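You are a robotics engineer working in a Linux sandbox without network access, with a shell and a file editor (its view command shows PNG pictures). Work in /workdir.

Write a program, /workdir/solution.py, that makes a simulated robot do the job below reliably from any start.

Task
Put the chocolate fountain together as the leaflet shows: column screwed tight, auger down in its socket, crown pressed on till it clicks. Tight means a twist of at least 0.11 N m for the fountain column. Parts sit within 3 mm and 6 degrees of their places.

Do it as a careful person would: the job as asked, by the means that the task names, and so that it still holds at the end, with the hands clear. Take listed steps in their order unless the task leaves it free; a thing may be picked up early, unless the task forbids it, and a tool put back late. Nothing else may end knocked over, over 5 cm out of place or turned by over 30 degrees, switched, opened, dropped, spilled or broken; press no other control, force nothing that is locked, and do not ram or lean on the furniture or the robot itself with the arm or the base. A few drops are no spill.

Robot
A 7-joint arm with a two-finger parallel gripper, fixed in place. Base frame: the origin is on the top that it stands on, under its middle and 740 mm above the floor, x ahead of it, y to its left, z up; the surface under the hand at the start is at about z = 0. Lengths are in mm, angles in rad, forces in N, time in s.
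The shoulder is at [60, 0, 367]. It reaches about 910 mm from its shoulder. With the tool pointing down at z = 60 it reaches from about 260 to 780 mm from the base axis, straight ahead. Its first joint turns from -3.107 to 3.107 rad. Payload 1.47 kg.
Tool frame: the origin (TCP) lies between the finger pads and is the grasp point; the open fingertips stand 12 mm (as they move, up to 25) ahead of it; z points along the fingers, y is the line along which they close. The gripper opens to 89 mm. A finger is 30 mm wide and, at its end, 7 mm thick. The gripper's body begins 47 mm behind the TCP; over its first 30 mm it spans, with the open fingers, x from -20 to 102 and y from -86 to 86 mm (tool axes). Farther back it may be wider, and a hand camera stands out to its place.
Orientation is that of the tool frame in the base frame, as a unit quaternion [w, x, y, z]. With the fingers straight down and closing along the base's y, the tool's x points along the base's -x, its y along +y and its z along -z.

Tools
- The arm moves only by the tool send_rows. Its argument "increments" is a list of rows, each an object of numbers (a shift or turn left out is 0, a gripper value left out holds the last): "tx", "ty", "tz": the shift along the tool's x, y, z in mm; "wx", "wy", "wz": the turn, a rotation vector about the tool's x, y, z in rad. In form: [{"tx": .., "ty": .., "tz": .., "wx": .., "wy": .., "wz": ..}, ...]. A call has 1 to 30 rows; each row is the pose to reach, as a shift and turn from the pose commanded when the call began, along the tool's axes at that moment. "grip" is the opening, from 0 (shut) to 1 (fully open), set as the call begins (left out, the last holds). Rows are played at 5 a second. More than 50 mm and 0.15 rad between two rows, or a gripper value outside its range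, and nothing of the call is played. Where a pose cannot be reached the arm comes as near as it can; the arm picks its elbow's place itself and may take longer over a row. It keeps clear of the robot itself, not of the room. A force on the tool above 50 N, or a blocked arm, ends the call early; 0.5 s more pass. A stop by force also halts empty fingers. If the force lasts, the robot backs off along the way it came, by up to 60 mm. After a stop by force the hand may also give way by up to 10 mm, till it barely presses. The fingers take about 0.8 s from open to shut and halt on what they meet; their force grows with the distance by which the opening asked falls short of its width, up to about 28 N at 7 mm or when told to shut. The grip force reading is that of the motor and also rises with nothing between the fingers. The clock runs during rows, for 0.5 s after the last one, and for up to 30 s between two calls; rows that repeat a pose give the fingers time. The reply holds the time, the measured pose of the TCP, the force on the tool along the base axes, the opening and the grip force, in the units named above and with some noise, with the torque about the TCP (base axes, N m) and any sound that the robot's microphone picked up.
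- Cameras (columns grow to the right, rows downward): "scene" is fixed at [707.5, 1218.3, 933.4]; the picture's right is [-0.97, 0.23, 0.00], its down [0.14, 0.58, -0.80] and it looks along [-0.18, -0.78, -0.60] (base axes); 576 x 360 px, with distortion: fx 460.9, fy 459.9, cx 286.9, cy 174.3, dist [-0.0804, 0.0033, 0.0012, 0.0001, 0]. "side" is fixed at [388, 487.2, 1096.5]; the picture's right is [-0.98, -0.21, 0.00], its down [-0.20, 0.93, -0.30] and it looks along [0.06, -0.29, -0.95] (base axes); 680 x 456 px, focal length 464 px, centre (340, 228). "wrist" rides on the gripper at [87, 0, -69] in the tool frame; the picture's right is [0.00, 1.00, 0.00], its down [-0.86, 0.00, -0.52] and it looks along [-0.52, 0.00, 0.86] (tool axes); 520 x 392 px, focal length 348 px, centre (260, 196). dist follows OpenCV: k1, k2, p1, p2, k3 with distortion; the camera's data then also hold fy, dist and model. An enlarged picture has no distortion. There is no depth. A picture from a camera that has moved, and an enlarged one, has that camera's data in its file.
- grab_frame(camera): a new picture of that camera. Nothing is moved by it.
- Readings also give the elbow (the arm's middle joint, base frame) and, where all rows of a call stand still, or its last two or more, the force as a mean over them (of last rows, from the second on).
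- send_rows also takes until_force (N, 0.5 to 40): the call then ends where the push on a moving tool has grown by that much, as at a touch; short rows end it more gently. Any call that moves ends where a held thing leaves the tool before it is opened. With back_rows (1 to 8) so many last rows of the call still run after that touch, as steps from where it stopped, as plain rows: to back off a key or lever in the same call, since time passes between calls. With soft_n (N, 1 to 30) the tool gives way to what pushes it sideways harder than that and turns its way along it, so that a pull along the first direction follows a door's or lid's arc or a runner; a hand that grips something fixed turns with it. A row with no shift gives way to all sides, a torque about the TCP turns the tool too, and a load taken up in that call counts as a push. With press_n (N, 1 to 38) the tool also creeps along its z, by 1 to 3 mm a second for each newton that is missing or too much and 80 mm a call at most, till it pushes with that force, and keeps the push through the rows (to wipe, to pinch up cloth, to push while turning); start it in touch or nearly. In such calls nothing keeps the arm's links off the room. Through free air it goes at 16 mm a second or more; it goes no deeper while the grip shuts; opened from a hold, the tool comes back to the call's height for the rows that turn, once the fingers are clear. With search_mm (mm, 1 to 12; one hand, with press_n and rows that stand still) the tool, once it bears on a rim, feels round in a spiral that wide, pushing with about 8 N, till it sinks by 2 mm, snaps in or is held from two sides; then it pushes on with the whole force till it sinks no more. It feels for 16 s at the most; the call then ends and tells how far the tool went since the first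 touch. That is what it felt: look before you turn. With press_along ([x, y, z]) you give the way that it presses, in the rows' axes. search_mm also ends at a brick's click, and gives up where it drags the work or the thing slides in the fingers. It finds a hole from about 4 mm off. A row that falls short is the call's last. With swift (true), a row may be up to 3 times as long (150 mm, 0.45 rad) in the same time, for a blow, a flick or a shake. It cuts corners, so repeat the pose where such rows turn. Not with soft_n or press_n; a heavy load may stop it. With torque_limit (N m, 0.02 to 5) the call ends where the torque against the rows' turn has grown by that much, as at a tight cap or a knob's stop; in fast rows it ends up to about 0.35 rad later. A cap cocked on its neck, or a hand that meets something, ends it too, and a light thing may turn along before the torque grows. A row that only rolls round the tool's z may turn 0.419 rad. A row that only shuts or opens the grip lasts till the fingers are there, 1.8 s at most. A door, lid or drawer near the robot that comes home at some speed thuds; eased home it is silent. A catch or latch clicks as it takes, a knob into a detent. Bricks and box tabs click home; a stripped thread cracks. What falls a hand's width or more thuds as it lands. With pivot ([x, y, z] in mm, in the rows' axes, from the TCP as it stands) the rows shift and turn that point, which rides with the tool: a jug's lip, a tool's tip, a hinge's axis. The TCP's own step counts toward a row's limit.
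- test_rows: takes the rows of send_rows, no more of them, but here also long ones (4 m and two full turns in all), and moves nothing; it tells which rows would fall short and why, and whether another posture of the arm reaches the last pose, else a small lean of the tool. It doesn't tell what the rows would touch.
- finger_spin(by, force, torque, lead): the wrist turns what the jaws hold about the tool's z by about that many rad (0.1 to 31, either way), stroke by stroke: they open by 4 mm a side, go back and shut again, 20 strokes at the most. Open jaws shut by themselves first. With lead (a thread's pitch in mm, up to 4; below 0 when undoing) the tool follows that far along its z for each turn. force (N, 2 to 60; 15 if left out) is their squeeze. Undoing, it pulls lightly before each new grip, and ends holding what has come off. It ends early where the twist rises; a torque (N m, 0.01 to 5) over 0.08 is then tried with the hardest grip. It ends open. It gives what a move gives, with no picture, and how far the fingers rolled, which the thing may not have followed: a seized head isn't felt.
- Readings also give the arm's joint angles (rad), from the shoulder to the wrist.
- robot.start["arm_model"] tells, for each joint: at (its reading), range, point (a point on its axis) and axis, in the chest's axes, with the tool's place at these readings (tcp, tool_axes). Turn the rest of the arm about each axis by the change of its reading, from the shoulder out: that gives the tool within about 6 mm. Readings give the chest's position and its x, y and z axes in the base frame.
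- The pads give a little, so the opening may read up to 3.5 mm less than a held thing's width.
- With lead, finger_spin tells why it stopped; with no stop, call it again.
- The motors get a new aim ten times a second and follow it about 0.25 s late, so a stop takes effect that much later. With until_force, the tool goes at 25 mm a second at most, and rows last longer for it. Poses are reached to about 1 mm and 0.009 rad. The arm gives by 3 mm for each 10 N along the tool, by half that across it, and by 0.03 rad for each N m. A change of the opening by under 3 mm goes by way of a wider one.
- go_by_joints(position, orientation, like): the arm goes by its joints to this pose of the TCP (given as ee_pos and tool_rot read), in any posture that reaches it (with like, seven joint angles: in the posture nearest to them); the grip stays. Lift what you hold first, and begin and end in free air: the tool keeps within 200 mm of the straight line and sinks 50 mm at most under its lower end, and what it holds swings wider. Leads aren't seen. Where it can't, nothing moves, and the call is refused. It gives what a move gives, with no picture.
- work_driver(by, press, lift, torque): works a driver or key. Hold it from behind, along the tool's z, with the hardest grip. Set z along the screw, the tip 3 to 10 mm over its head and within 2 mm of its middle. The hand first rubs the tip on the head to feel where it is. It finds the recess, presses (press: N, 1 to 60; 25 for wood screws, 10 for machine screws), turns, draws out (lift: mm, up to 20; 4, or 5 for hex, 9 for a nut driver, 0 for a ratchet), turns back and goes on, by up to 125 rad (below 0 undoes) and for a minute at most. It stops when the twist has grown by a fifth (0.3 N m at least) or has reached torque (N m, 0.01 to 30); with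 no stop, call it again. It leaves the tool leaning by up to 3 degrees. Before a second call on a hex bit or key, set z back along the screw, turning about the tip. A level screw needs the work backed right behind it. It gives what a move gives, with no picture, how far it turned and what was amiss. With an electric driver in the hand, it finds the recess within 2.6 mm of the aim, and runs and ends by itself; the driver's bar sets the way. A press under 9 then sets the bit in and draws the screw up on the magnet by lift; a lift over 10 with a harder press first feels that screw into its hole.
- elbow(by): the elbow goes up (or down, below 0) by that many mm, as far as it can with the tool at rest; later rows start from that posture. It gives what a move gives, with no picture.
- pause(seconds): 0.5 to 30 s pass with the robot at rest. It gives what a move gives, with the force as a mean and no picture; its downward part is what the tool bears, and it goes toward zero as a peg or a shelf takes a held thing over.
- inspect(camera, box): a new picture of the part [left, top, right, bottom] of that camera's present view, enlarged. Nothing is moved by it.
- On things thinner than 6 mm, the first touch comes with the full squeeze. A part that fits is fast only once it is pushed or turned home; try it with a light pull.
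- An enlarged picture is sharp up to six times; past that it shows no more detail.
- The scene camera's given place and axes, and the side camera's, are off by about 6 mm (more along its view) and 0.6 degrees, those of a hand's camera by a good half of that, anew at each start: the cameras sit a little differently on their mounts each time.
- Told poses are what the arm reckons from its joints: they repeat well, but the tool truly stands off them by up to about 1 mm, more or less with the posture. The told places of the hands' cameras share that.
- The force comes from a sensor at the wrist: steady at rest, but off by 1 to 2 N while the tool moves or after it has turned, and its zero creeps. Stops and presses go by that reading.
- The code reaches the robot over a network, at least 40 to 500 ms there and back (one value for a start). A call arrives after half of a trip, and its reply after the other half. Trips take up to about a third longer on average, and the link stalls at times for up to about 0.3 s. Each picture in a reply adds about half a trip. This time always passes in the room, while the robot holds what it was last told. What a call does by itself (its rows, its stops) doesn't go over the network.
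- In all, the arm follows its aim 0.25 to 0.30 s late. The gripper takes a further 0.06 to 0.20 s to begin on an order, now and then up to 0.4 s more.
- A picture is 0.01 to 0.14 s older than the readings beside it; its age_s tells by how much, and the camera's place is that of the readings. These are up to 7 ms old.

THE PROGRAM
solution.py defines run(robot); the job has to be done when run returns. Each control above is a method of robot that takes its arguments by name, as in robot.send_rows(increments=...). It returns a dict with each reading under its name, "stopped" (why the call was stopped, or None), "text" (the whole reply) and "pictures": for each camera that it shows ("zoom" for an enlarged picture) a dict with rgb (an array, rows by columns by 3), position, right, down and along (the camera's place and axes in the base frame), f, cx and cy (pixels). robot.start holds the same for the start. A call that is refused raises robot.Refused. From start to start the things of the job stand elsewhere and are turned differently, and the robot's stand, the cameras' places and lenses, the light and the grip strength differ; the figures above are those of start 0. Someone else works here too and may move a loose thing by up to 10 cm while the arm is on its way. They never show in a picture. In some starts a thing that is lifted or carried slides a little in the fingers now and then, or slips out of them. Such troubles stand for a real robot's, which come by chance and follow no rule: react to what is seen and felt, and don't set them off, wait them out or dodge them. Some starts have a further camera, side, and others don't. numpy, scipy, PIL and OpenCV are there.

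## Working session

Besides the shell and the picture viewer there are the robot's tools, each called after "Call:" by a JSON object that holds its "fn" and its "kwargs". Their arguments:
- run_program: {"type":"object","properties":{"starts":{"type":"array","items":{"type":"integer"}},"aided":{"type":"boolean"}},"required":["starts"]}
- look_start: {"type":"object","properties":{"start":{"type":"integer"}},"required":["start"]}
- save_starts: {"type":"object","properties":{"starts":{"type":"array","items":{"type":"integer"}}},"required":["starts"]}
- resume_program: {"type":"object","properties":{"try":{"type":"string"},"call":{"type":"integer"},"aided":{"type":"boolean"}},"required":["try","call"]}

Start 0 reads:
time_s: 0.0
ee_pos: [402.6, 350.3, 347.3]
tool_rot: [0.0, 0.0, 1.0, 0.0]
wrist_force: [0.0, 0.0, 0.0]
moment: [0.0, 0.0, 0.0]
finger_gap: 89.0
finger_force: 0.0
joint angles: [0.677, 0.056, 0.122, 1.916, -0.007, 1.169, -2.34]
elbow: [109.1, 48.1, 657.0]
chest position: [-0.0, -0.1, 366.8]
chest axes: [[1.0, 0.0002, 0.0], [-0.0002, 1.0, 0.0], [0.0, 0.0, 1.0]]
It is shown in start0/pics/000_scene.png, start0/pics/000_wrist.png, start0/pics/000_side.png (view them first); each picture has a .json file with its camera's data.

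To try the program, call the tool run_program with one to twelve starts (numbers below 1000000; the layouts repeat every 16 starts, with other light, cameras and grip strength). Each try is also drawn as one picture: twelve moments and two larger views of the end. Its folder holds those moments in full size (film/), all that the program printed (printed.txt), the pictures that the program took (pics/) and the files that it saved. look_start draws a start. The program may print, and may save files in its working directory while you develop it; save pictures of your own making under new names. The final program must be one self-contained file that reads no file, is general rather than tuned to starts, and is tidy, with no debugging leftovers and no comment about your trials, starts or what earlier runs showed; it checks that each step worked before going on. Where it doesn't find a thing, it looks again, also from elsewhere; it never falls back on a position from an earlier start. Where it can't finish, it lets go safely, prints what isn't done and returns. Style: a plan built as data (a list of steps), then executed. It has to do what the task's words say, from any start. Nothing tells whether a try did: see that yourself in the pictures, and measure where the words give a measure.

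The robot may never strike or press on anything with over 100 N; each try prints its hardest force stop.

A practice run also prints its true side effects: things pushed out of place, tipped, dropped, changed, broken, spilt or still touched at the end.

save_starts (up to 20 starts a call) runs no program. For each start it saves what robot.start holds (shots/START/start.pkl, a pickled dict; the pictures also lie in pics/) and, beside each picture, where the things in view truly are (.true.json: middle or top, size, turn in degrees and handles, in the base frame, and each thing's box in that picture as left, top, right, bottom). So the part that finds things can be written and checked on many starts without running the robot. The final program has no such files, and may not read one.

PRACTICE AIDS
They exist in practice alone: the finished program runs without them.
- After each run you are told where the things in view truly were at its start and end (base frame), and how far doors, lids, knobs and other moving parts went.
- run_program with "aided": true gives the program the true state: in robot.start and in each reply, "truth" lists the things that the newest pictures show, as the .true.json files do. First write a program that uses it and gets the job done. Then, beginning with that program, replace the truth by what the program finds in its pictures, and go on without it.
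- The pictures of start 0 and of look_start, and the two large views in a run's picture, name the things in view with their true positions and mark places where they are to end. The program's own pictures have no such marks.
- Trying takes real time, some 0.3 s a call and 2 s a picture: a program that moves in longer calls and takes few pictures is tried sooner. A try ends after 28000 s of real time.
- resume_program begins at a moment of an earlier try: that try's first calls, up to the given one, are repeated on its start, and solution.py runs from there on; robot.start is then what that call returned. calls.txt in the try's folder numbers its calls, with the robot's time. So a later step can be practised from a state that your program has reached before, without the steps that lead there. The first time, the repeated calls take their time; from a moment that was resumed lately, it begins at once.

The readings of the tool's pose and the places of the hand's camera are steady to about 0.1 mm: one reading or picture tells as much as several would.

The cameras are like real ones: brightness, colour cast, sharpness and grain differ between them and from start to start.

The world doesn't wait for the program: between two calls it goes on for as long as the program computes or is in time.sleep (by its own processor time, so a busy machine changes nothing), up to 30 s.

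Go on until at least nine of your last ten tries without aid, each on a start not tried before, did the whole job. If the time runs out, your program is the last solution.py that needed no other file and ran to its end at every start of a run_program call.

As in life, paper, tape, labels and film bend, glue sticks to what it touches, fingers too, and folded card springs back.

```bash
cd /workdir; ls -laR . | head -50; cat start0/pics/*.json; nproc; free -g
```

```text
.:
total 16
drwxr-xr-x  4 agent agent 4096 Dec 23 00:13 .
drwxr-xr-x 22 root  root  4096 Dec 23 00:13 ..
drwxr-xr-x  2 agent agent 4096 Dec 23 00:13 pics
drwxr-xr-x  3 agent agent 4096 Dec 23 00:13 start0

./pics:
total 8
drwxr-xr-x 2 agent agent 4096 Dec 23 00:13 .
drwxr-xr-x 4 agent agent 4096 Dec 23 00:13 ..

./start0:
total 12
drwxr-xr-x 3 agent agent 4096 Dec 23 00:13 .
drwxr-xr-x 4 agent agent 4096 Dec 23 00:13 ..
drwxr-xr-x 2 agent agent 4096 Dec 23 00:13 pics

./start0/pics:
total 1144
drwxr-xr-x 2 agent agent   4096 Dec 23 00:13 .
drwxr-xr-x 3 agent agent   4096 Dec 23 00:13 ..
-rw-r--r-- 1 agent agent    273 Jan  1  1970 000_scene.json
-rw-r--r-- 1 agent agent 366514 Jan  1  1970 000_scene.png
-rw-r--r-- 1 agent agent    196 Jan  1  1970 000_side.json
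-rw-r--r-- 1 agent agent 453997 Jan  1  1970 000_side.png
-rw-r--r-- 1 agent agent    191 Jan  1  1970 000_wrist.json
-rw-r--r-- 1 agent agent 327664 Jan  1  1970 000_wrist.png
{"position": [707.5, 1218.3, 933.4], "right": [-0.973, 0.2306, 0.0], "down": [0.1383, 0.5836, -0.8002], "along": [-0.1846, -0.7786, -0.5998], "f": 460.9, "cx": 286.9, "cy": 174.3, "fy": 459.9, "dist": [-0.0804, 0.0033, 0.0012, 0.0001, 0], "model": "radial", "age_s": 0.025}{"position": [388.0, 487.2, 1096.5], "right": [-0.9773, -0.2119, 0.0], "down": [-0.2023, 0.9334, -0.2965], "along": [0.0628, -0.2897, -0.955], "f": 464.4, "cx": 340.0, "cy": 228.0, "age_s": 0.037}{"position": [317.1, 350.5, 416.8], "right": [-0.0005, 1.0, -0.0013], "down": [0.8561, 0.0011, 0.517], "along": [0.517, -0.0009, -0.8561], "f": 347.9, "cx": 260.0, "cy": 196.0, "age_s": 0.05}2
               total        used        free      shared  buff/cache   available
Mem:               3           0           3           0           0           3
Swap:              0           0           0
```

View /workdir/start0/pics/000_scene.png

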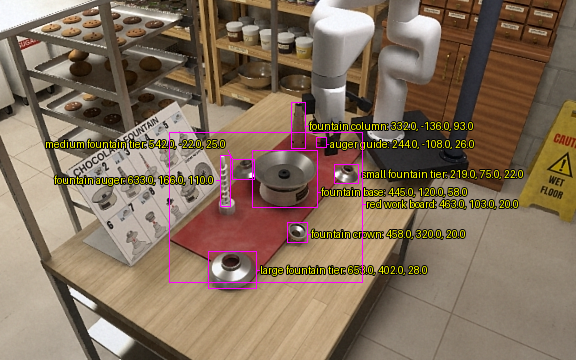

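View /workdir/start0/pics/000_wrist.png

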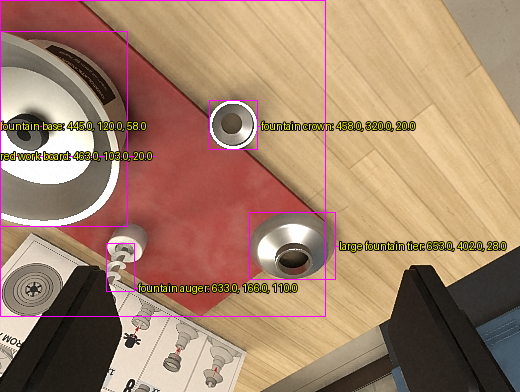

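View /workdir/start0/pics/000_side.png

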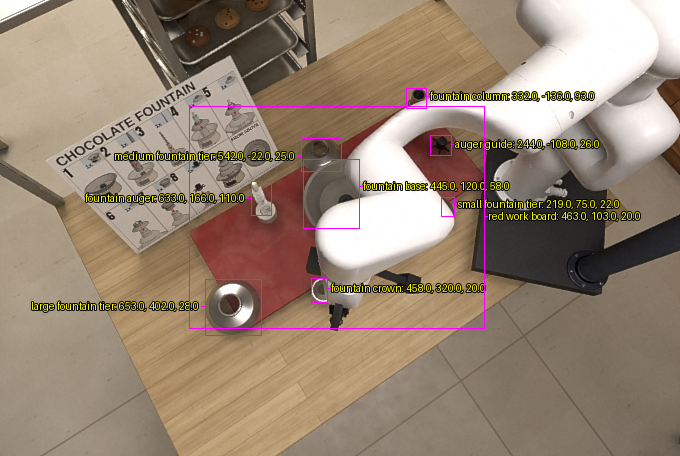

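Call:
{"fn": "save_starts", "kwargs": {"starts": [0,1,2,3,4,5,6,7,8,9,10,11,12,13,14,15]}}

```text
shots/0: start.pkl, pics/000_scene.true.json, pics/000_wrist.true.json, pics/000_side.true.json
shots/1: start.pkl, pics/000_scene.true.json, pics/000_wrist.true.json, pics/000_side.true.json
shots/2: start.pkl, pics/000_scene.true.json, pics/000_wrist.true.json, pics/000_side.true.json
shots/3: start.pkl, pics/000_scene.true.json, pics/000_wrist.true.json, pics/000_side.true.json
shots/4: start.pkl, pics/000_scene.true.json, pics/000_wrist.true.json, pics/000_side.true.json
shots/5: start.pkl, pics/000_scene.true.json, pics/000_wrist.true.json, pics/000_side.true.json
shots/6: start.pkl, pics/000_scene.true.json, pics/000_wrist.true.json, pics/000_side.true.json
shots/7: start.pkl, pics/000_scene.true.json, pics/000_wrist.true.json, pics/000_side.true.json
shots/8: start.pkl, pics/000_scene.true.json, pics/000_wrist.true.json, pics/000_side.true.json
shots/9: start.pkl, pics/000_scene.true.json, pics/000_wrist.true.json, pics/000_side.true.json
shots/10: start.pkl, pics/000_scene.true.json, pics/000_wrist.true.json, pics/000_side.true.json
shots/11: start.pkl, pics/000_scene.true.json, pics/000_wrist.true.json, pics/000_side.true.json
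shots/12: start.pkl, pics/000_scene.true.json, pics/000_wrist.true.json, pics/000_side.true.json
shots/13: start.pkl, pics/000_scene.true.json, pics/000_wrist.true.json, pics/000_side.true.json
shots/14: start.pkl, pics/000_scene.true.json, pics/000_wrist.true.json, pics/000_side.true.json
shots/15: start.pkl, pics/000_scene.true.json, pics/000_wrist.true.json, pics/000_side.true.json
```

```bash
cd /workdir; ls -R shots | head -30; cat shots/0/pics/*scene*.true.json; python3 -c "
import pickle
d=pickle.load(open('shots/0/start.pkl','rb'))
for k,v in d.items():
    if k!='pictures': print(k,v)
print({k:list(v.keys()) for k,v in d['pictures'].items()})
"; python3 -V; pip list 2>/dev/null
```

```text
shots:
0
1
10
11
12
13
14
15
2
3
4
5
6
7
8
9

shots/0:
pics
start.pkl

shots/0/pics:
000_scene.json
000_scene.png
000_scene.true.json
000_side.json
000_side.png
000_side.true.json
000_wrist.json
{"time_s": 0.0, "things": [{"name": "fountain base", "centre": [445.0, 120.0, 58.0], "size": [196.0, 191.0, 96.0], "yaw": -135.0, "tilt": 0, "foot_top_z": [10.0, 106.0], "box": [252, 150, 317, 207]}, {"name": "fountain auger", "centre": [633.0, 166.0, 110.0], "size": [22.0, 22.0, 200.0], "yaw": -135.0, "tilt": 0, "foot_top_z": [10.0, 210.0], "box": [220, 155, 230, 206]}, {"name": "large fountain tier", "centre": [653.0, 402.0, 28.0], "size": [128.0, 128.0, 35.0], "yaw": -40.0, "tilt": 0, "foot_top_z": [10.0, 45.0], "box": [208, 251, 256, 288]}, {"name": "medium fountain tier", "centre": [542.0, -22.0, 25.0], "size": [104.0, 104.0, 31.0], "yaw": 135.0, "tilt": 11, "foot_top_z": [0.0, 50.0], "box": [232, 159, 254, 179]}, {"name": "small fountain tier", "centre": [219.0, 75.0, 22.0], "size": [82.0, 82.0, 28.0], "yaw": 138.0, "tilt": 11, "foot_top_z": [0.0, 44.0], "box": [334, 164, 358,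 183]}, {"name": "auger guide", "centre": [244.0, -108.0, 26.0], "size": [56.0, 51.0, 31.0], "yaw": -91.0, "tilt": 0, "foot_top_z": [10.0, 41.0], "box": [316, 137, 326, 147]}, {"name": "fountain column", "centre": [332.0, -136.0, 93.0], "size": [50.0, 50.0, 165.0], "yaw": 27.0, "tilt": 0, "foot_top_z": [10.0, 175.0], "box": [291, 102, 305, 148]}, {"name": "fountain crown", "centre": [458.0, 320.0, 20.0], "size": [54.0, 54.0, 30.0], "yaw": -69.0, "tilt": 17, "foot_top_z": [-4.0, 45.0], "box": [287, 222, 307, 242]}, {"name": "red work board", "centre": [463.0, 103.0, 20.0], "size": [700.0, 280.0, 40.0], "yaw": -135.0, "tilt": 0, "foot_top_z": [0.0, 40.0], "box": [169, 132, 362, 282]}]}stopped None
text time_s: 0.0
ee_pos: [402.6, 350.3, 347.3]
tool_rot: [0.0, 0.0, 1.0, 0.0]
wrist_force: [0.0, 0.0, 0.0]
moment: [0.0, 0.0, 0.0]
finger_gap: 89.0
finger_force: 0.0
joint angles: [0.677, 0.056, 0.122, 1.916, -0.007, 1.169, -2.34]
elbow: [109.1, 48.1, 657.0]
chest position: [-0.0, -0.1, 366.8]
chest axes: [[1.0, 0.0002, 0.0], [-0.0002, 1.0, 0.0], [0.0, 0.0, 1.0]]
time_s 0.0
ee_pos [402.6, 350.3, 347.3]
tool_rot [0.0, 0.0, 1.0, 0.0]
wrist_force [0.0, 0.0, 0.0]
moment [0.0, 0.0, 0.0]
finger_gap 89.0
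finger_force 0.0
joint angles [0.677, 0.056, 0.122, 1.916, -0.007, 1.169, -2.34]
elbow [109.1, 48.1, 657.0]
chest position [-0.0, -0.1, 366.8]
chest axes [[1.0, 0.0002, 0.0], [-0.0002, 1.0, 0.0], [0.0, 0.0, 1.0]]
arm_model {'at': [0.67771, 0.05603, 0.1213, 1.91655, -0.00716, 1.16972, -2.34049], 'range': [[-3.05433, 3.05433], [-2.02458, 2.05949], [-3.05433, 3.05433], [-0.05236, 3.15905], [-3.05433, 3.05433], [-1.65806, 3.10669], [-3.05433, 3.05433]], 'point': [[60.0, 0.0, 0.0], [60.0, 0.0, 0.0], [72.8, 10.3, 292.6], [109.3, 47.9, 289.7], [350.1, 295.8, 227.2], [350.1, 295.8, 227.2], [402.9, 350.4, 130.2]], 'axis': [[0.0, 0.0, 1.0], [-0.627, 0.779, 0.0], [0.0436, 0.0351, 0.9984], [-0.7166, 0.6975, 0.0068], [0.6402, 0.6615, -0.3907], [-0.7185, 0.6955, 0.0002], [-0.0003, 0.0, -1.0]], 'slides': [False, False, False, False, False, False, False], 'tcp': [402.8, 350.4, -19.6], 'tool_axes': [[-1.0, -0.0006, 0.0003], [-0.0006, 1.0, 0.0], [-0.0003, 0.0, -1.0]]}
{'scene': ['position', 'right', 'down', 'along', 'f', 'cx', 'cy', 'fy', 'dist', 'model', 'age_s', 'rgb'], 'wrist': ['position', 'right', 'down', 'along', 'f', 'cx', 'cy', 'age_s', 'rgb'], 'side': ['position', 'right', 'down', 'along', 'f', 'cx', 'cy', 'age_s', 'rgb']}
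Python 3.13.15
```

```bash
cd /workdir; cat > /tmp/t.py <<'E'
import json,pickle,glob
import numpy as np
for s in range(16):
    d=pickle.load(open(f'shots/{s}/start.pkl','rb'))
    th={}
    for f in glob.glob(f'shots/{s}/pics/*.true.json'):
        for t in json.load(open(f))['things']: th[t['name']]=t
    print('==',s,d['ee_pos'],d['tool_rot'],d['joint angles'],{k:(np.round(v['position']).tolist(),v['rgb'].shape,v['f']) for k,v in d['pictures'].items()}, d['chest position'])
    for n,t in sorted(th.items()): print('  ',n,t['centre'],t['size'],t['yaw'],t['tilt'],t['foot_top_z'],{k:v for k,v in t.items() if k not in ('name','centre','size','yaw','tilt','foot_top_z','box')})
E
python3 /tmp/t.py; python3 -c "
import cv2,scipy,numpy,PIL;print(cv2.__version__,scipy.__version__,numpy.__version__)"; python3 -c "import torch"; python3 -c "import matplotlib"; python3 -c "import sklearn"; which gcc g++ cc; lscpu | grep -E "Model name|Flags"
```

```text
== 0 [402.6, 350.3, 347.3] [0.0, 0.0, 1.0, 0.0] [0.677, 0.056, 0.122, 1.916, -0.007, 1.169, -2.34] {'scene': ([708.0, 1218.0, 933.0], (360, 576, 3), 460.9), 'wrist': ([317.0, 350.0, 417.0], (392, 520, 3), 347.9), 'side': ([388.0, 487.0, 1096.0], (456, 680, 3), 464.4)} [-0.0, -0.1, 366.8]
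   auger guide [244.0, -108.0, 26.0] [56.0, 51.0, 31.0] -91.0 0 [10.0, 41.0] {}
   fountain auger [633.0, 166.0, 110.0] [22.0, 22.0, 200.0] -135.0 0 [10.0, 210.0] {}
   fountain base [445.0, 120.0, 58.0] [196.0, 191.0, 96.0] -135.0 0 [10.0, 106.0] {}
   fountain column [332.0, -136.0, 93.0] [50.0, 50.0, 165.0] 27.0 0 [10.0, 175.0] {}
   fountain crown [458.0, 320.0, 20.0] [54.0, 54.0, 30.0] -69.0 17 [-4.0, 45.0] {}
   large fountain tier [653.0, 402.0, 28.0] [128.0, 128.0, 35.0] -40.0 0 [10.0, 45.0] {}
   medium fountain tier [542.0, -22.0, 25.0] [104.0, 104.0, 31.0] 135.0 11 [0.0, 50.0] {}
   red work board [463.0, 103.0, 20.0] [700.0, 280.0, 40.0] -135.0 0 [0.0, 40.0] {}
   small fountain tier [219.0, 75.0, 22.0] [82.0, 82.0, 28.0] 138.0 11 [0.0, 44.0] {}
== 1 [462.8, -5.9, 299.4] [0.0, 0.001, 1.0, 0.0] [-1.66, 0.848, 1.908, 2.264, -0.815, 1.337, -2.501] {'scene': ([1160.0, 107.0, 826.0], (360, 576, 3), 460.9), 'wrist': ([375.0, -5.0, 369.0], (392, 520, 3), 347.9), 'side': ([270.0, 131.0, 1109.0], (456, 680, 3), 481.5)} [-0.1, -0.1, 367.1]
   auger guide [262.0, -313.0, 26.0] [56.0, 51.0, 31.0] -145.0 0 [10.0, 41.0] {}
   fountain auger [590.0, -324.0, 110.0] [22.0, 22.0, 200.0] -179.0 0 [10.0, 210.0] {}
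   fountain base [415.0, -191.0, 58.0] [196.0, 191.0, 96.0] -88.0 0 [10.0, 106.0] {}
   fountain column [412.0, -376.0, 93.0] [50.0, 50.0, 165.0] 32.0 0 [10.0, 175.0] {}
   fountain crown [703.0, -340.0, 25.0] [54.0, 54.0, 30.0] 89.0 0 [10.0, 40.0] {}
   large fountain tier [677.0, -219.0, 28.0] [128.0, 128.0, 35.0] 92.0 0 [10.0, 45.0] {}
   medium fountain tier [129.0, -280.0, 26.0] [104.0, 104.0, 31.0] 167.0 0 [10.0, 41.0] {}
   red work board [423.0, -253.0, 20.0] [700.0, 280.0, 40.0] -179.0 0 [0.0, 40.0] {}
   small fountain tier [239.0, -126.0, 24.0] [82.0, 82.0, 28.0] 79.0 0 [10.0, 38.0] {}
== 2 [461.3, -166.9, 309.5] [0.0, 0.0, 1.0, 0.0] [-0.695, -0.099, 0.291, 2.199, 0.033, 1.038, 2.719] {'scene': ([548.0, -923.0, 760.0], (360, 576, 3), 406.0), 'wrist': ([375.0, -166.0, 379.0], (392, 520, 3), 347.9), 'side': ([792.0, -211.0, 1104.0], (456, 680, 3), 469.2)} [0.0, -0.1, 366.8]
   auger guide [834.0, -122.0, 16.0] [56.0, 51.0, 31.0] 85.0 0 [0.0, 31.0] {}
   fountain auger [470.0, 67.0, 110.0] [22.0, 22.0, 200.0] -45.0 0 [10.0, 210.0] {}
   fountain base [516.0, -120.0, 58.0] [196.0, 191.0, 96.0] -45.0 0 [10.0, 106.0] {}
   fountain column [468.0, -443.0, 23.0] [50.0, 50.0, 165.0] -46.0 95 [-13.0, 59.0] {}
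   fountain crown [226.0, -3.0, 23.0] [54.0, 54.0, 30.0] 110.0 28 [-7.0, 53.0] {}
   large fountain tier [317.0, 136.0, 28.0] [128.0, 128.0, 35.0] -148.0 0 [10.0, 45.0] {}
   medium fountain tier [842.0, -269.0, 25.0] [104.0, 104.0, 31.0] 139.0 4 [5.0, 45.0] {}
   red work board [534.0, -102.0, 20.0] [700.0, 280.0, 40.0] -45.0 0 [0.0, 40.0] {}
   small fountain tier [670.0, -225.0, 24.0] [82.0, 82.0, 28.0] 15.0 0 [10.0, 38.0] {}
== 3 [413.3, -43.1, 384.9] [0.002, 0.003, 1.0, 0.001] [1.267, -0.956, -0.941, 2.22, -0.721, 1.602, -2.571] {'scene': ([1261.0, 252.0, 1033.0], (360, 576, 3), 460.9), 'wrist': ([326.0, -43.0, 454.0], (392, 520, 3), 347.9), 'side': ([605.0, 30.0, 1070.0], (456, 680, 3), 623.7)} [-0.0, 0.1, 367.2]
   auger guide [367.0, -51.0, 16.0] [56.0, 51.0, 31.0] -150.0 0 [0.0, 31.0] {}
   fountain auger [615.0, -330.0, 110.0] [22.0, 22.0, 200.0] 180.0 0 [10.0, 210.0] {}
   fountain base [450.0, -230.0, 58.0] [196.0, 191.0, 96.0] 180.0 0 [10.0, 106.0] {}
   fountain column [379.0, -538.0, 22.0] [50.0, 50.0, 165.0] 174.0 95 [-20.0, 65.0] {}
   fountain crown [624.0, -137.0, 25.0] [54.0, 54.0, 30.0] -160.0 0 [10.0, 40.0] {}
   large fountain tier [765.0, -296.0, 28.0] [128.0, 128.0, 35.0] 43.0 0 [10.0, 45.0] {}
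   medium fountain tier [67.0, -314.0, 22.0] [104.0, 104.0, 31.0] -54.0 7 [-2.0, 46.0] {}
   red work board [450.0, -255.0, 20.0] [700.0, 280.0, 40.0] 180.0 0 [0.0, 40.0] {}
   small fountain tier [244.0, -338.0, 24.0] [82.0, 82.0, 28.0] 126.0 0 [10.0, 38.0] {}
== 4 [159.1, -335.3, 297.3] [0.0, 0.001, 1.0, 0.0] [-1.393, -0.377, 0.103, 2.501, 0.044, 1.016, 1.822] {'scene': ([1140.0, -26.0, 877.0], (360, 576, 3), 402.1), 'wrist': ([72.0, -335.0, 367.0], (392, 520, 3), 347.9), 'side': ([463.0, 93.0, 1145.0], (456, 680, 3), 618.5)} [0.1, -0.0, 367.2]
   auger guide [169.0, -239.0, 26.0] [56.0, 51.0, 31.0] -96.0 0 [10.0, 41.0] {}
   fountain auger [565.0, -330.0, 110.0] [22.0, 22.0, 200.0] 180.0 0 [10.0, 210.0] {}
   fountain base [400.0, -230.0, 58.0] [196.0, 191.0, 96.0] 180.0 0 [10.0, 106.0] {}
   fountain column [454.0, -374.0, 93.0] [50.0, 50.0, 165.0] 159.0 0 [10.0, 175.0] {}
   fountain crown [239.0, -145.0, 25.0] [54.0, 54.0, 30.0] -118.0 0 [10.0, 40.0] {}
   large fountain tier [704.0, -184.0, 28.0] [128.0, 128.0, 35.0] -146.0 0 [10.0, 45.0] {}
   medium fountain tier [202.0, -339.0, 26.0] [104.0, 104.0, 31.0] 95.0 0 [10.0, 41.0] {}
   red work board [400.0, -255.0, 20.0] [700.0, 280.0, 40.0] 180.0 0 [0.0, 40.0] {}
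   small fountain tier [59.0, -349.0, 24.0] [82.0, 82.0, 28.0] 112.0 0 [10.0, 38.0] {}
== 5 [105.3, 366.4, 332.3] [0.0, 0.0, 1.0, 0.0] [1.326, -0.344, 0.11, 2.368, 0.042, 1.114, -1.73] {'scene': ([807.0, -246.0, 809.0], (360, 576, 3), 460.9), 'wrist': ([18.0, 367.0, 402.0], (392, 520, 3), 347.9), 'side': ([396.0, 358.0, 1150.0], (456, 680, 3), 435.2)} [0.1, 0.1, 367.0]
   auger guide [394.0, 494.0, 16.0] [56.0, 51.0, 31.0] -136.0 0 [0.0, 31.0] {}
   chocolate fountain leaflet [30.0, 578.0, 133.0] [420.0, 193.0, 265.0] -1.0 0 [0.0, 265.0] {}
   fountain auger [185.0, 380.0, 110.0] [22.0, 22.0, 200.0] 0.0 0 [10.0, 210.0] {}
   fountain base [350.0, 280.0, 58.0] [196.0, 191.0, 96.0] 0.0 0 [10.0, 106.0] {}
   fountain column [529.0, 438.0, 93.0] [50.0, 50.0, 165.0] 105.0 0 [10.0, 175.0] {}
   fountain crown [314.0, 128.0, 15.0] [54.0, 54.0, 30.0] 2.0 0 [0.0, 30.0] {}
   large fountain tier [78.0, 378.0, 28.0] [128.0, 128.0, 35.0] 157.0 0 [10.0, 45.0] {}
   medium fountain tier [641.0, 471.0, 22.0] [104.0, 104.0, 31.0] -71.0 8 [-2.0, 46.0] {}
   red work board [350.0, 305.0, 20.0] [700.0, 280.0, 40.0] 0.0 0 [0.0, 40.0] {}
   small fountain tier [672.0, 297.0, 24.0] [82.0, 82.0, 28.0] -98.0 0 [10.0, 38.0] {}
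== 6 [239.9, 452.0, 363.6] [0.0, 0.0, 1.0, 0.0] [1.063, 0.035, 0.131, 1.895, -0.005, 1.211, -1.946] {'scene': ([796.0, 1015.0, 772.0], (360, 576, 3), 409.9), 'wrist': ([154.0, 452.0, 433.0], (392, 520, 3), 347.9), 'side': ([500.0, 104.0, 1139.0], (456, 680, 3), 415.4)} [0.2, 0.1, 367.2]
   auger guide [341.0, 28.0, 26.0] [56.0, 51.0, 31.0] 150.0 0 [10.0, 41.0] {}
   fountain auger [692.0, 236.0, 110.0] [22.0, 22.0, 200.0] -133.0 0 [10.0, 210.0] {}
   fountain base [456.0, 163.0, 58.0] [196.0, 191.0, 96.0] 135.0 0 [10.0, 106.0] {}
   fountain column [181.0, 207.0, 22.0] [50.0, 50.0, 165.0] -132.0 95 [-15.0, 60.0] {}
   fountain crown [511.0, 405.0, 15.0] [54.0, 54.0, 30.0] 100.0 0 [0.0, 30.0] {}
   large fountain tier [666.0, 477.0, 26.0] [128.0, 128.0, 35.0] -93.0 7 [0.0, 51.0] {}
   medium fountain tier [532.0, -86.0, 21.0] [104.0, 104.0, 31.0] -82.0 6 [-2.0, 45.0] {}
   small fountain tier [617.0, 50.0, 23.0] [82.0, 82.0, 28.0] -20.0 13 [-3.0, 48.0] {}
== 7 [271.4, -276.9, 369.9] [0.0, 0.0, 1.0, 0.0] [-1.016, -0.44, 0.084, 2.339, 0.038, 1.241, 2.189] {'scene': ([978.0, 264.0, 809.0], (360, 576, 3), 413.3), 'wrist': ([185.0, -278.0, 440.0], (392, 520, 3), 347.9), 'side': ([315.0, 44.0, 1110.0], (456, 680, 3), 426.4)} [-0.1, -0.0, 367.1]
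   auger guide [57.0, -298.0, 26.0] [56.0, 51.0, 31.0] 13.0 0 [10.0, 41.0] {}
   fountain auger [560.0, -383.0, 110.0] [22.0, 22.0, 200.0] -180.0 0 [10.0, 210.0] {}
   fountain base [395.0, -284.0, 58.0] [196.0, 191.0, 96.0] -180.0 0 [10.0, 106.0] {}
   fountain column [458.0, -597.0, 23.0] [50.0, 50.0, 165.0] 175.0 95 [-19.0, 65.0] {}
   fountain crown [484.0, -142.0, 15.0] [54.0, 54.0, 30.0] 14.0 0 [0.0, 30.0] {}
   large fountain tier [726.0, -331.0, 28.0] [128.0, 128.0, 35.0] -147.0 0 [10.0, 45.0] {}
   medium fountain tier [105.0, -458.0, 24.0] [104.0, 104.0, 31.0] 19.0 10 [-3.0, 51.0] {}
   red work board [395.0, -309.0, 20.0] [700.0, 280.0, 40.0] -180.0 0 [0.0, 40.0] {}
   small fountain tier [306.0, -59.0, 14.0] [82.0, 82.0, 28.0] 66.0 0 [0.0, 28.0] {}
== 8 [366.9, -340.1, 346.0] [0.0, 0.0, 1.0, 0.0] [-0.864, -0.049, 0.026, 2.042, 0.002, 1.148, 2.306] {'scene': ([1148.0, 167.0, 910.0], (360, 576, 3), 384.6), 'wrist': ([281.0, -340.0, 416.0], (392, 520, 3), 347.9), 'side': ([566.0, 73.0, 1175.0], (456, 680, 3), 482.3)} [0.1, 0.1, 366.9]
   auger guide [327.0, -237.0, 26.0] [56.0, 51.0, 31.0] 39.0 0 [10.0, 41.0] {}
   fountain auger [665.0, -330.0, 110.0] [22.0, 22.0, 200.0] 180.0 0 [10.0, 210.0] {}
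   fountain base [497.0, -203.0, 58.0] [196.0, 191.0, 96.0] -86.0 0 [10.0, 106.0] {}
   fountain column [478.0, -378.0, 93.0] [50.0, 50.0, 165.0] -120.0 0 [10.0, 175.0] {}
   fountain crown [651.0, -228.0, 25.0] [54.0, 54.0, 30.0] 126.0 0 [10.0, 40.0] {}
   large fountain tier [860.0, -167.0, 25.0] [128.0, 128.0, 35.0] -23.0 7 [-3.0, 53.0] {}
   medium fountain tier [161.0, -328.0, 26.0] [104.0, 104.0, 31.0] 151.0 0 [10.0, 41.0] {}
   red work board [500.0, -255.0, 20.0] [700.0, 280.0, 40.0] 180.0 0 [0.0, 40.0] {}
   small fountain tier [302.0, -90.0, 20.0] [82.0, 82.0, 28.0] -99.0 9 [-1.0, 41.0] {}
== 9 [402.5, -228.0, 385.9] [0.0, 0.0, 1.0, 0.0] [-0.969, -0.241, 0.342, 2.107, 0.084, 1.262, 2.48] {'scene': ([958.0, 436.0, 870.0], (360, 576, 3), 460.9), 'wrist': ([316.0, -229.0, 456.0], (392, 520, 3), 347.9), 'side': ([516.0, -235.0, 1545.0], (456, 680, 3), 586.8)} [-0.1, 0.0, 366.9]
   auger guide [279.0, -237.0, 26.0] [56.0, 51.0, 31.0] -60.0 0 [10.0, 41.0] {}
   fountain auger [615.0, -280.0, 110.0] [22.0, 22.0, 200.0] 180.0 0 [10.0, 210.0] {}
   fountain base [450.0, -180.0, 58.0] [196.0, 191.0, 96.0] -180.0 0 [10.0, 106.0] {}
   fountain column [289.0, -326.0, 93.0] [50.0, 50.0, 165.0] 98.0 0 [10.0, 175.0] {}
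   fountain crown [599.0, -26.0, 15.0] [54.0, 54.0, 30.0] 34.0 0 [0.0, 30.0] {}
   large fountain tier [732.0, -270.0, 28.0] [128.0, 128.0, 35.0] 161.0 0 [10.0, 45.0] {}
   medium fountain tier [68.0, -262.0, 22.0] [104.0, 104.0, 31.0] 25.0 7 [-2.0, 46.0] {}
   red work board [450.0, -205.0, 20.0] [700.0, 280.0, 40.0] -180.0 0 [0.0, 40.0] {}
   small fountain tier [281.0, -66.0, 24.0] [82.0, 82.0, 28.0] -126.0 0 [10.0, 38.0] {}
== 10 [420.9, -193.5, 387.1] [0.001, 0.001, 1.0, 0.0] [-0.901, -0.251, 0.365, 2.112, 0.094, 1.264, 2.569] {'scene': ([956.0, 976.0, 1155.0], (360, 576, 3), 429.3), 'wrist': ([335.0, -193.0, 456.0], (392, 520, 3), 347.9), 'side': ([656.0, 412.0, 1124.0], (456, 680, 3), 401.4)} [0.2, 0.2, 367.1]
   auger guide [479.0, -97.0, 26.0] [56.0, 51.0, 31.0] -148.0 0 [10.0, 41.0] {}
   fountain auger [739.0, 202.0, 110.0] [22.0, 22.0, 200.0] -135.0 0 [10.0, 210.0] {}
   fountain base [552.0, 156.0, 58.0] [196.0, 191.0, 96.0] -135.0 0 [10.0, 106.0] {}
   fountain column [322.0, -146.0, 83.0] [50.0, 50.0, 165.0] 117.0 0 [0.0, 165.0] {}
   fountain crown [416.0, 236.0, 15.0] [54.0, 54.0, 30.0] 58.0 0 [0.0, 30.0] {}
   large fountain tier [738.0, 407.0, 28.0] [128.0, 128.0, 35.0] 168.0 0 [10.0, 45.0] {}
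   medium fountain tier [684.0, 8.0, 22.0] [104.0, 104.0, 31.0] 89.0 7 [-3.0, 46.0] {}
   small fountain tier [400.0, 67.0, 24.0] [82.0, 82.0, 28.0] -135.0 0 [10.0, 38.0] {}
== 11 [451.6, -183.3, 320.6] [0.0, 0.001, 1.0, -0.001] [-0.841, -0.124, 0.391, 2.187, 0.052, 1.07, 2.663] {'scene': ([1277.0, 66.0, 715.0], (360, 576, 3), 460.9), 'wrist': ([366.0, -182.0, 390.0], (392, 520, 3), 347.9), 'side': ([399.0, -426.0, 1162.0], (456, 680, 3), 371.7)} [-0.1, -0.0, 366.9]
   auger guide [154.0, -227.0, 26.0] [56.0, 51.0, 31.0] 179.0 0 [10.0, 41.0] {}
   fountain auger [601.0, -386.0, 110.0] [22.0, 22.0, 200.0] 179.0 0 [10.0, 210.0] {}
   fountain base [438.0, -283.0, 58.0] [196.0, 191.0, 96.0] 179.0 0 [10.0, 106.0] {}
   fountain column [259.0, -320.0, 93.0] [50.0, 50.0, 165.0] 85.0 0 [10.0, 175.0] {}
   fountain crown [670.0, -191.0, 25.0] [54.0, 54.0, 30.0] 152.0 0 [10.0, 40.0] {}
   large fountain tier [724.0, -329.0, 28.0] [128.0, 128.0, 35.0] 99.0 0 [10.0, 45.0] {}
   medium fountain tier [117.0, -451.0, 22.0] [104.0, 104.0, 31.0] -180.0 8 [-2.0, 47.0] {}
   red work board [438.0, -307.0, 20.0] [700.0, 280.0, 40.0] 179.0 0 [0.0, 40.0] {}
   small fountain tier [276.0, -130.0, 19.0] [82.0, 82.0, 28.0] 81.0 8 [-1.0, 40.0] {}
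== 12 [446.6, 81.7, 373.2] [0.0, 0.001, 1.0, -0.001] [1.55, -0.702, -1.042, 2.155, -0.6, 1.421, -2.407] {'scene': ([940.0, 277.0, 868.0], (360, 576, 3), 460.9), 'wrist': ([360.0, 80.0, 442.0], (392, 520, 3), 347.9), 'side': ([634.0, 111.0, 1471.0], (456, 680, 3), 626.4)} [0.1, -0.1, 366.9]
   auger guide [174.0, -83.0, 16.0] [56.0, 51.0, 31.0] 50.0 0 [0.0, 31.0] {}
   fountain auger [565.0, -380.0, 110.0] [22.0, 22.0, 200.0] 180.0 0 [10.0, 210.0] {}
   fountain base [361.0, -186.0, 55.0] [196.0, 191.0, 96.0] -174.0 5 [-2.0, 112.0] {}
   fountain column [508.0, -231.0, 93.0] [50.0, 50.0, 165.0] -1.0 0 [10.0, 175.0] {}
   fountain crown [477.0, -422.0, 25.0] [54.0, 54.0, 30.0] 147.0 0 [10.0, 40.0] {}
   large fountain tier [717.0, -287.0, 28.0] [128.0, 128.0, 35.0] -159.0 0 [10.0, 45.0] {}
   medium fountain tier [75.0, -379.0, 26.0] [104.0, 104.0, 31.0] -144.0 0 [10.0, 41.0] {}
   small fountain tier [192.0, -240.0, 24.0] [82.0, 82.0, 28.0] 167.0 0 [10.0, 38.0] {}
== 13 [398.4, 219.0, 386.0] [0.0, 0.001, 1.0, 0.0] [1.0, -0.274, -0.377, 2.133, -0.105, 1.265, -2.475] {'scene': ([1161.0, 59.0, 951.0], (360, 576, 3), 404.9), 'wrist': ([312.0, 219.0, 456.0], (392, 520, 3), 347.9), 'side': ([708.0, 275.0, 1469.0], (456, 680, 3), 626.4)} [-0.2, -0.0, 367.2]
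   auger guide [272.0, 30.0, 16.0] [56.0, 51.0, 31.0] 137.0 0 [0.0, 31.0] {}
   fountain auger [652.0, -287.0, 110.0] [22.0, 22.0, 200.0] -180.0 0 [10.0, 210.0] {}
   fountain base [443.0, -82.0, 54.0] [196.0, 191.0, 96.0] 6.0 6 [-5.0, 113.0] {}
   fountain column [337.0, -255.0, 93.0] [50.0, 50.0, 165.0] 82.0 0 [10.0, 175.0] {}
   fountain crown [431.0, -322.0, 25.0] [54.0, 54.0, 30.0] 4.0 0 [10.0, 40.0] {}
   large fountain tier [777.0, -79.0, 28.0] [128.0, 128.0, 35.0] 116.0 0 [10.0, 45.0] {}
   medium fountain tier [223.0, -344.0, 26.0] [104.0, 104.0, 31.0] -74.0 0 [10.0, 41.0] {}
   small fountain tier [271.0, -143.0, 24.0] [82.0, 82.0, 28.0] 80.0 0 [10.0, 38.0] {}
== 14 [452.0, -99.0, 383.2] [0.0, 0.0, 1.0, 0.0] [-1.745, -0.822, 1.089, 2.084, 0.707, 1.532, 2.281] {'scene': ([1115.0, 97.0, 902.0], (360, 576, 3), 423.9), 'wrist': ([366.0, -99.0, 452.0], (392, 520, 3), 347.9), 'side': ([326.0, -374.0, 1107.0], (456, 680, 3), 429.4)} [-0.1, 0.1, 367.0]
   auger guide [215.0, -180.0, 26.0] [56.0, 51.0, 31.0] 180.0 0 [10.0, 41.0] {}
   fountain auger [665.0, -330.0, 110.0] [22.0, 22.0, 200.0] 180.0 0 [10.0, 210.0] {}
   fountain base [500.0, -230.0, 58.0] [196.0, 191.0, 96.0] 180.0 0 [10.0, 106.0] {}
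   fountain column [342.0, -274.0, 93.0] [50.0, 50.0, 165.0] 123.0 0 [10.0, 175.0] {}
   fountain crown [649.0, -98.0, 20.0] [54.0, 54.0, 30.0] 173.0 17 [-3.0, 44.0] {}
   large fountain tier [801.0, -233.0, 28.0] [128.0, 128.0, 35.0] 79.0 0 [10.0, 45.0] {}
   medium fountain tier [194.0, -310.0, 26.0] [104.0, 104.0, 31.0] 166.0 0 [10.0, 41.0] {}
   red work board [500.0, -255.0, 20.0] [700.0, 280.0, 40.0] 180.0 0 [0.0, 40.0] {}
   small fountain tier [330.0, -185.0, 24.0] [82.0, 82.0, 28.0] 180.0 0 [10.0, 38.0] {}
== 15 [475.2, -223.8, 301.9] [0.0, 0.0, 1.0, 0.0] [-0.771, 0.033, 0.279, 2.079, -0.01, 1.031, 2.656] {'scene': ([1048.0, 277.0, 729.0], (360, 576, 3), 460.9), 'wrist': ([389.0, -224.0, 371.0], (392, 520, 3), 347.9), 'side': ([743.0, -380.0, 1094.0], (456, 680, 3), 451.3)} [0.0, -0.0, 367.1]
   auger guide [441.0, -493.0, 16.0] [56.0, 51.0, 31.0] 110.0 0 [0.0, 31.0] {}
   fountain auger [665.0, -380.0, 110.0] [22.0, 22.0, 200.0] 180.0 0 [10.0, 210.0] {}
   fountain base [500.0, -280.0, 58.0] [196.0, 191.0, 96.0] 180.0 0 [10.0, 106.0] {}
   fountain column [330.0, -340.0, 93.0] [50.0, 50.0, 165.0] -13.0 0 [10.0, 175.0] {}
   fountain crown [508.0, -131.0, 15.0] [54.0, 54.0, 30.0] 45.0 0 [0.0, 30.0] {}
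   large fountain tier [788.0, -361.0, 28.0] [128.0, 128.0, 35.0] -101.0 0 [10.0, 45.0] {}
   medium fountain tier [197.0, -436.0, 26.0] [104.0, 104.0, 31.0] 51.0 0 [10.0, 41.0] {}
   red work board [500.0, -305.0, 20.0] [700.0, 280.0, 40.0] 180.0 0 [0.0, 40.0] {}
   small fountain tier [307.0, -243.0, 24.0] [82.0, 82.0, 28.0] -7.0 0 [10.0, 38.0] {}
4.12.0 1.16.1 2.3.5Traceback (most recent call last):
  File "<string>", line 1, in <module>
    import torch
ModuleNotFoundError: No module named 'torch'
Traceback (most recent call last):
  File "<string>", line 1, in <module>
    import matplotlib
ModuleNotFoundError: No module named 'matplotlib'
Traceback (most recent call last):
  File "<string>", line 1, in <module>
    import sklearn
ModuleNotFoundError: No module named 'sklearn'
which: no gcc in (/usr/local/sbin:/usr/local/bin:/usr/sbin:/usr/bin:/sbin:/bin)
which: no g++ in (/usr/local/sbin:/usr/local/bin:/usr/sbin:/usr/bin:/sbin:/bin)
which: no cc in (/usr/local/sbin:/usr/local/bin:/usr/sbin:/usr/bin:/sbin:/bin)
bash: lscpu: command not found
```

```bash
cd /workdir; mkdir -p v; cat > /tmp/m.py <<'E'
import pickle,cv2,numpy as np
for g in range(4):
    rows=[]
    for s in range(4*g,4*g+4):
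        d=pickle.load(open(f'shots/{s}/start.pkl','rb'))
        ims=[]
        for c in ('scene','wrist','side'):
            im=d['pictures'][c]['rgb'][...,::-1]
            ims.append(cv2.resize(im,(int(im.shape[1]*392/im.shape[0]),392),interpolation=cv2.INTER_AREA))
        r=np.hstack(ims).copy(); cv2.putText(r,str(s),(5,25),0,0.9,(0,255,255),2); rows.append(r)
    cv2.imwrite(f'v/starts{g}.png',np.vstack(rows))
E
python3 /tmp/m.py
```

```text
(no output)
```

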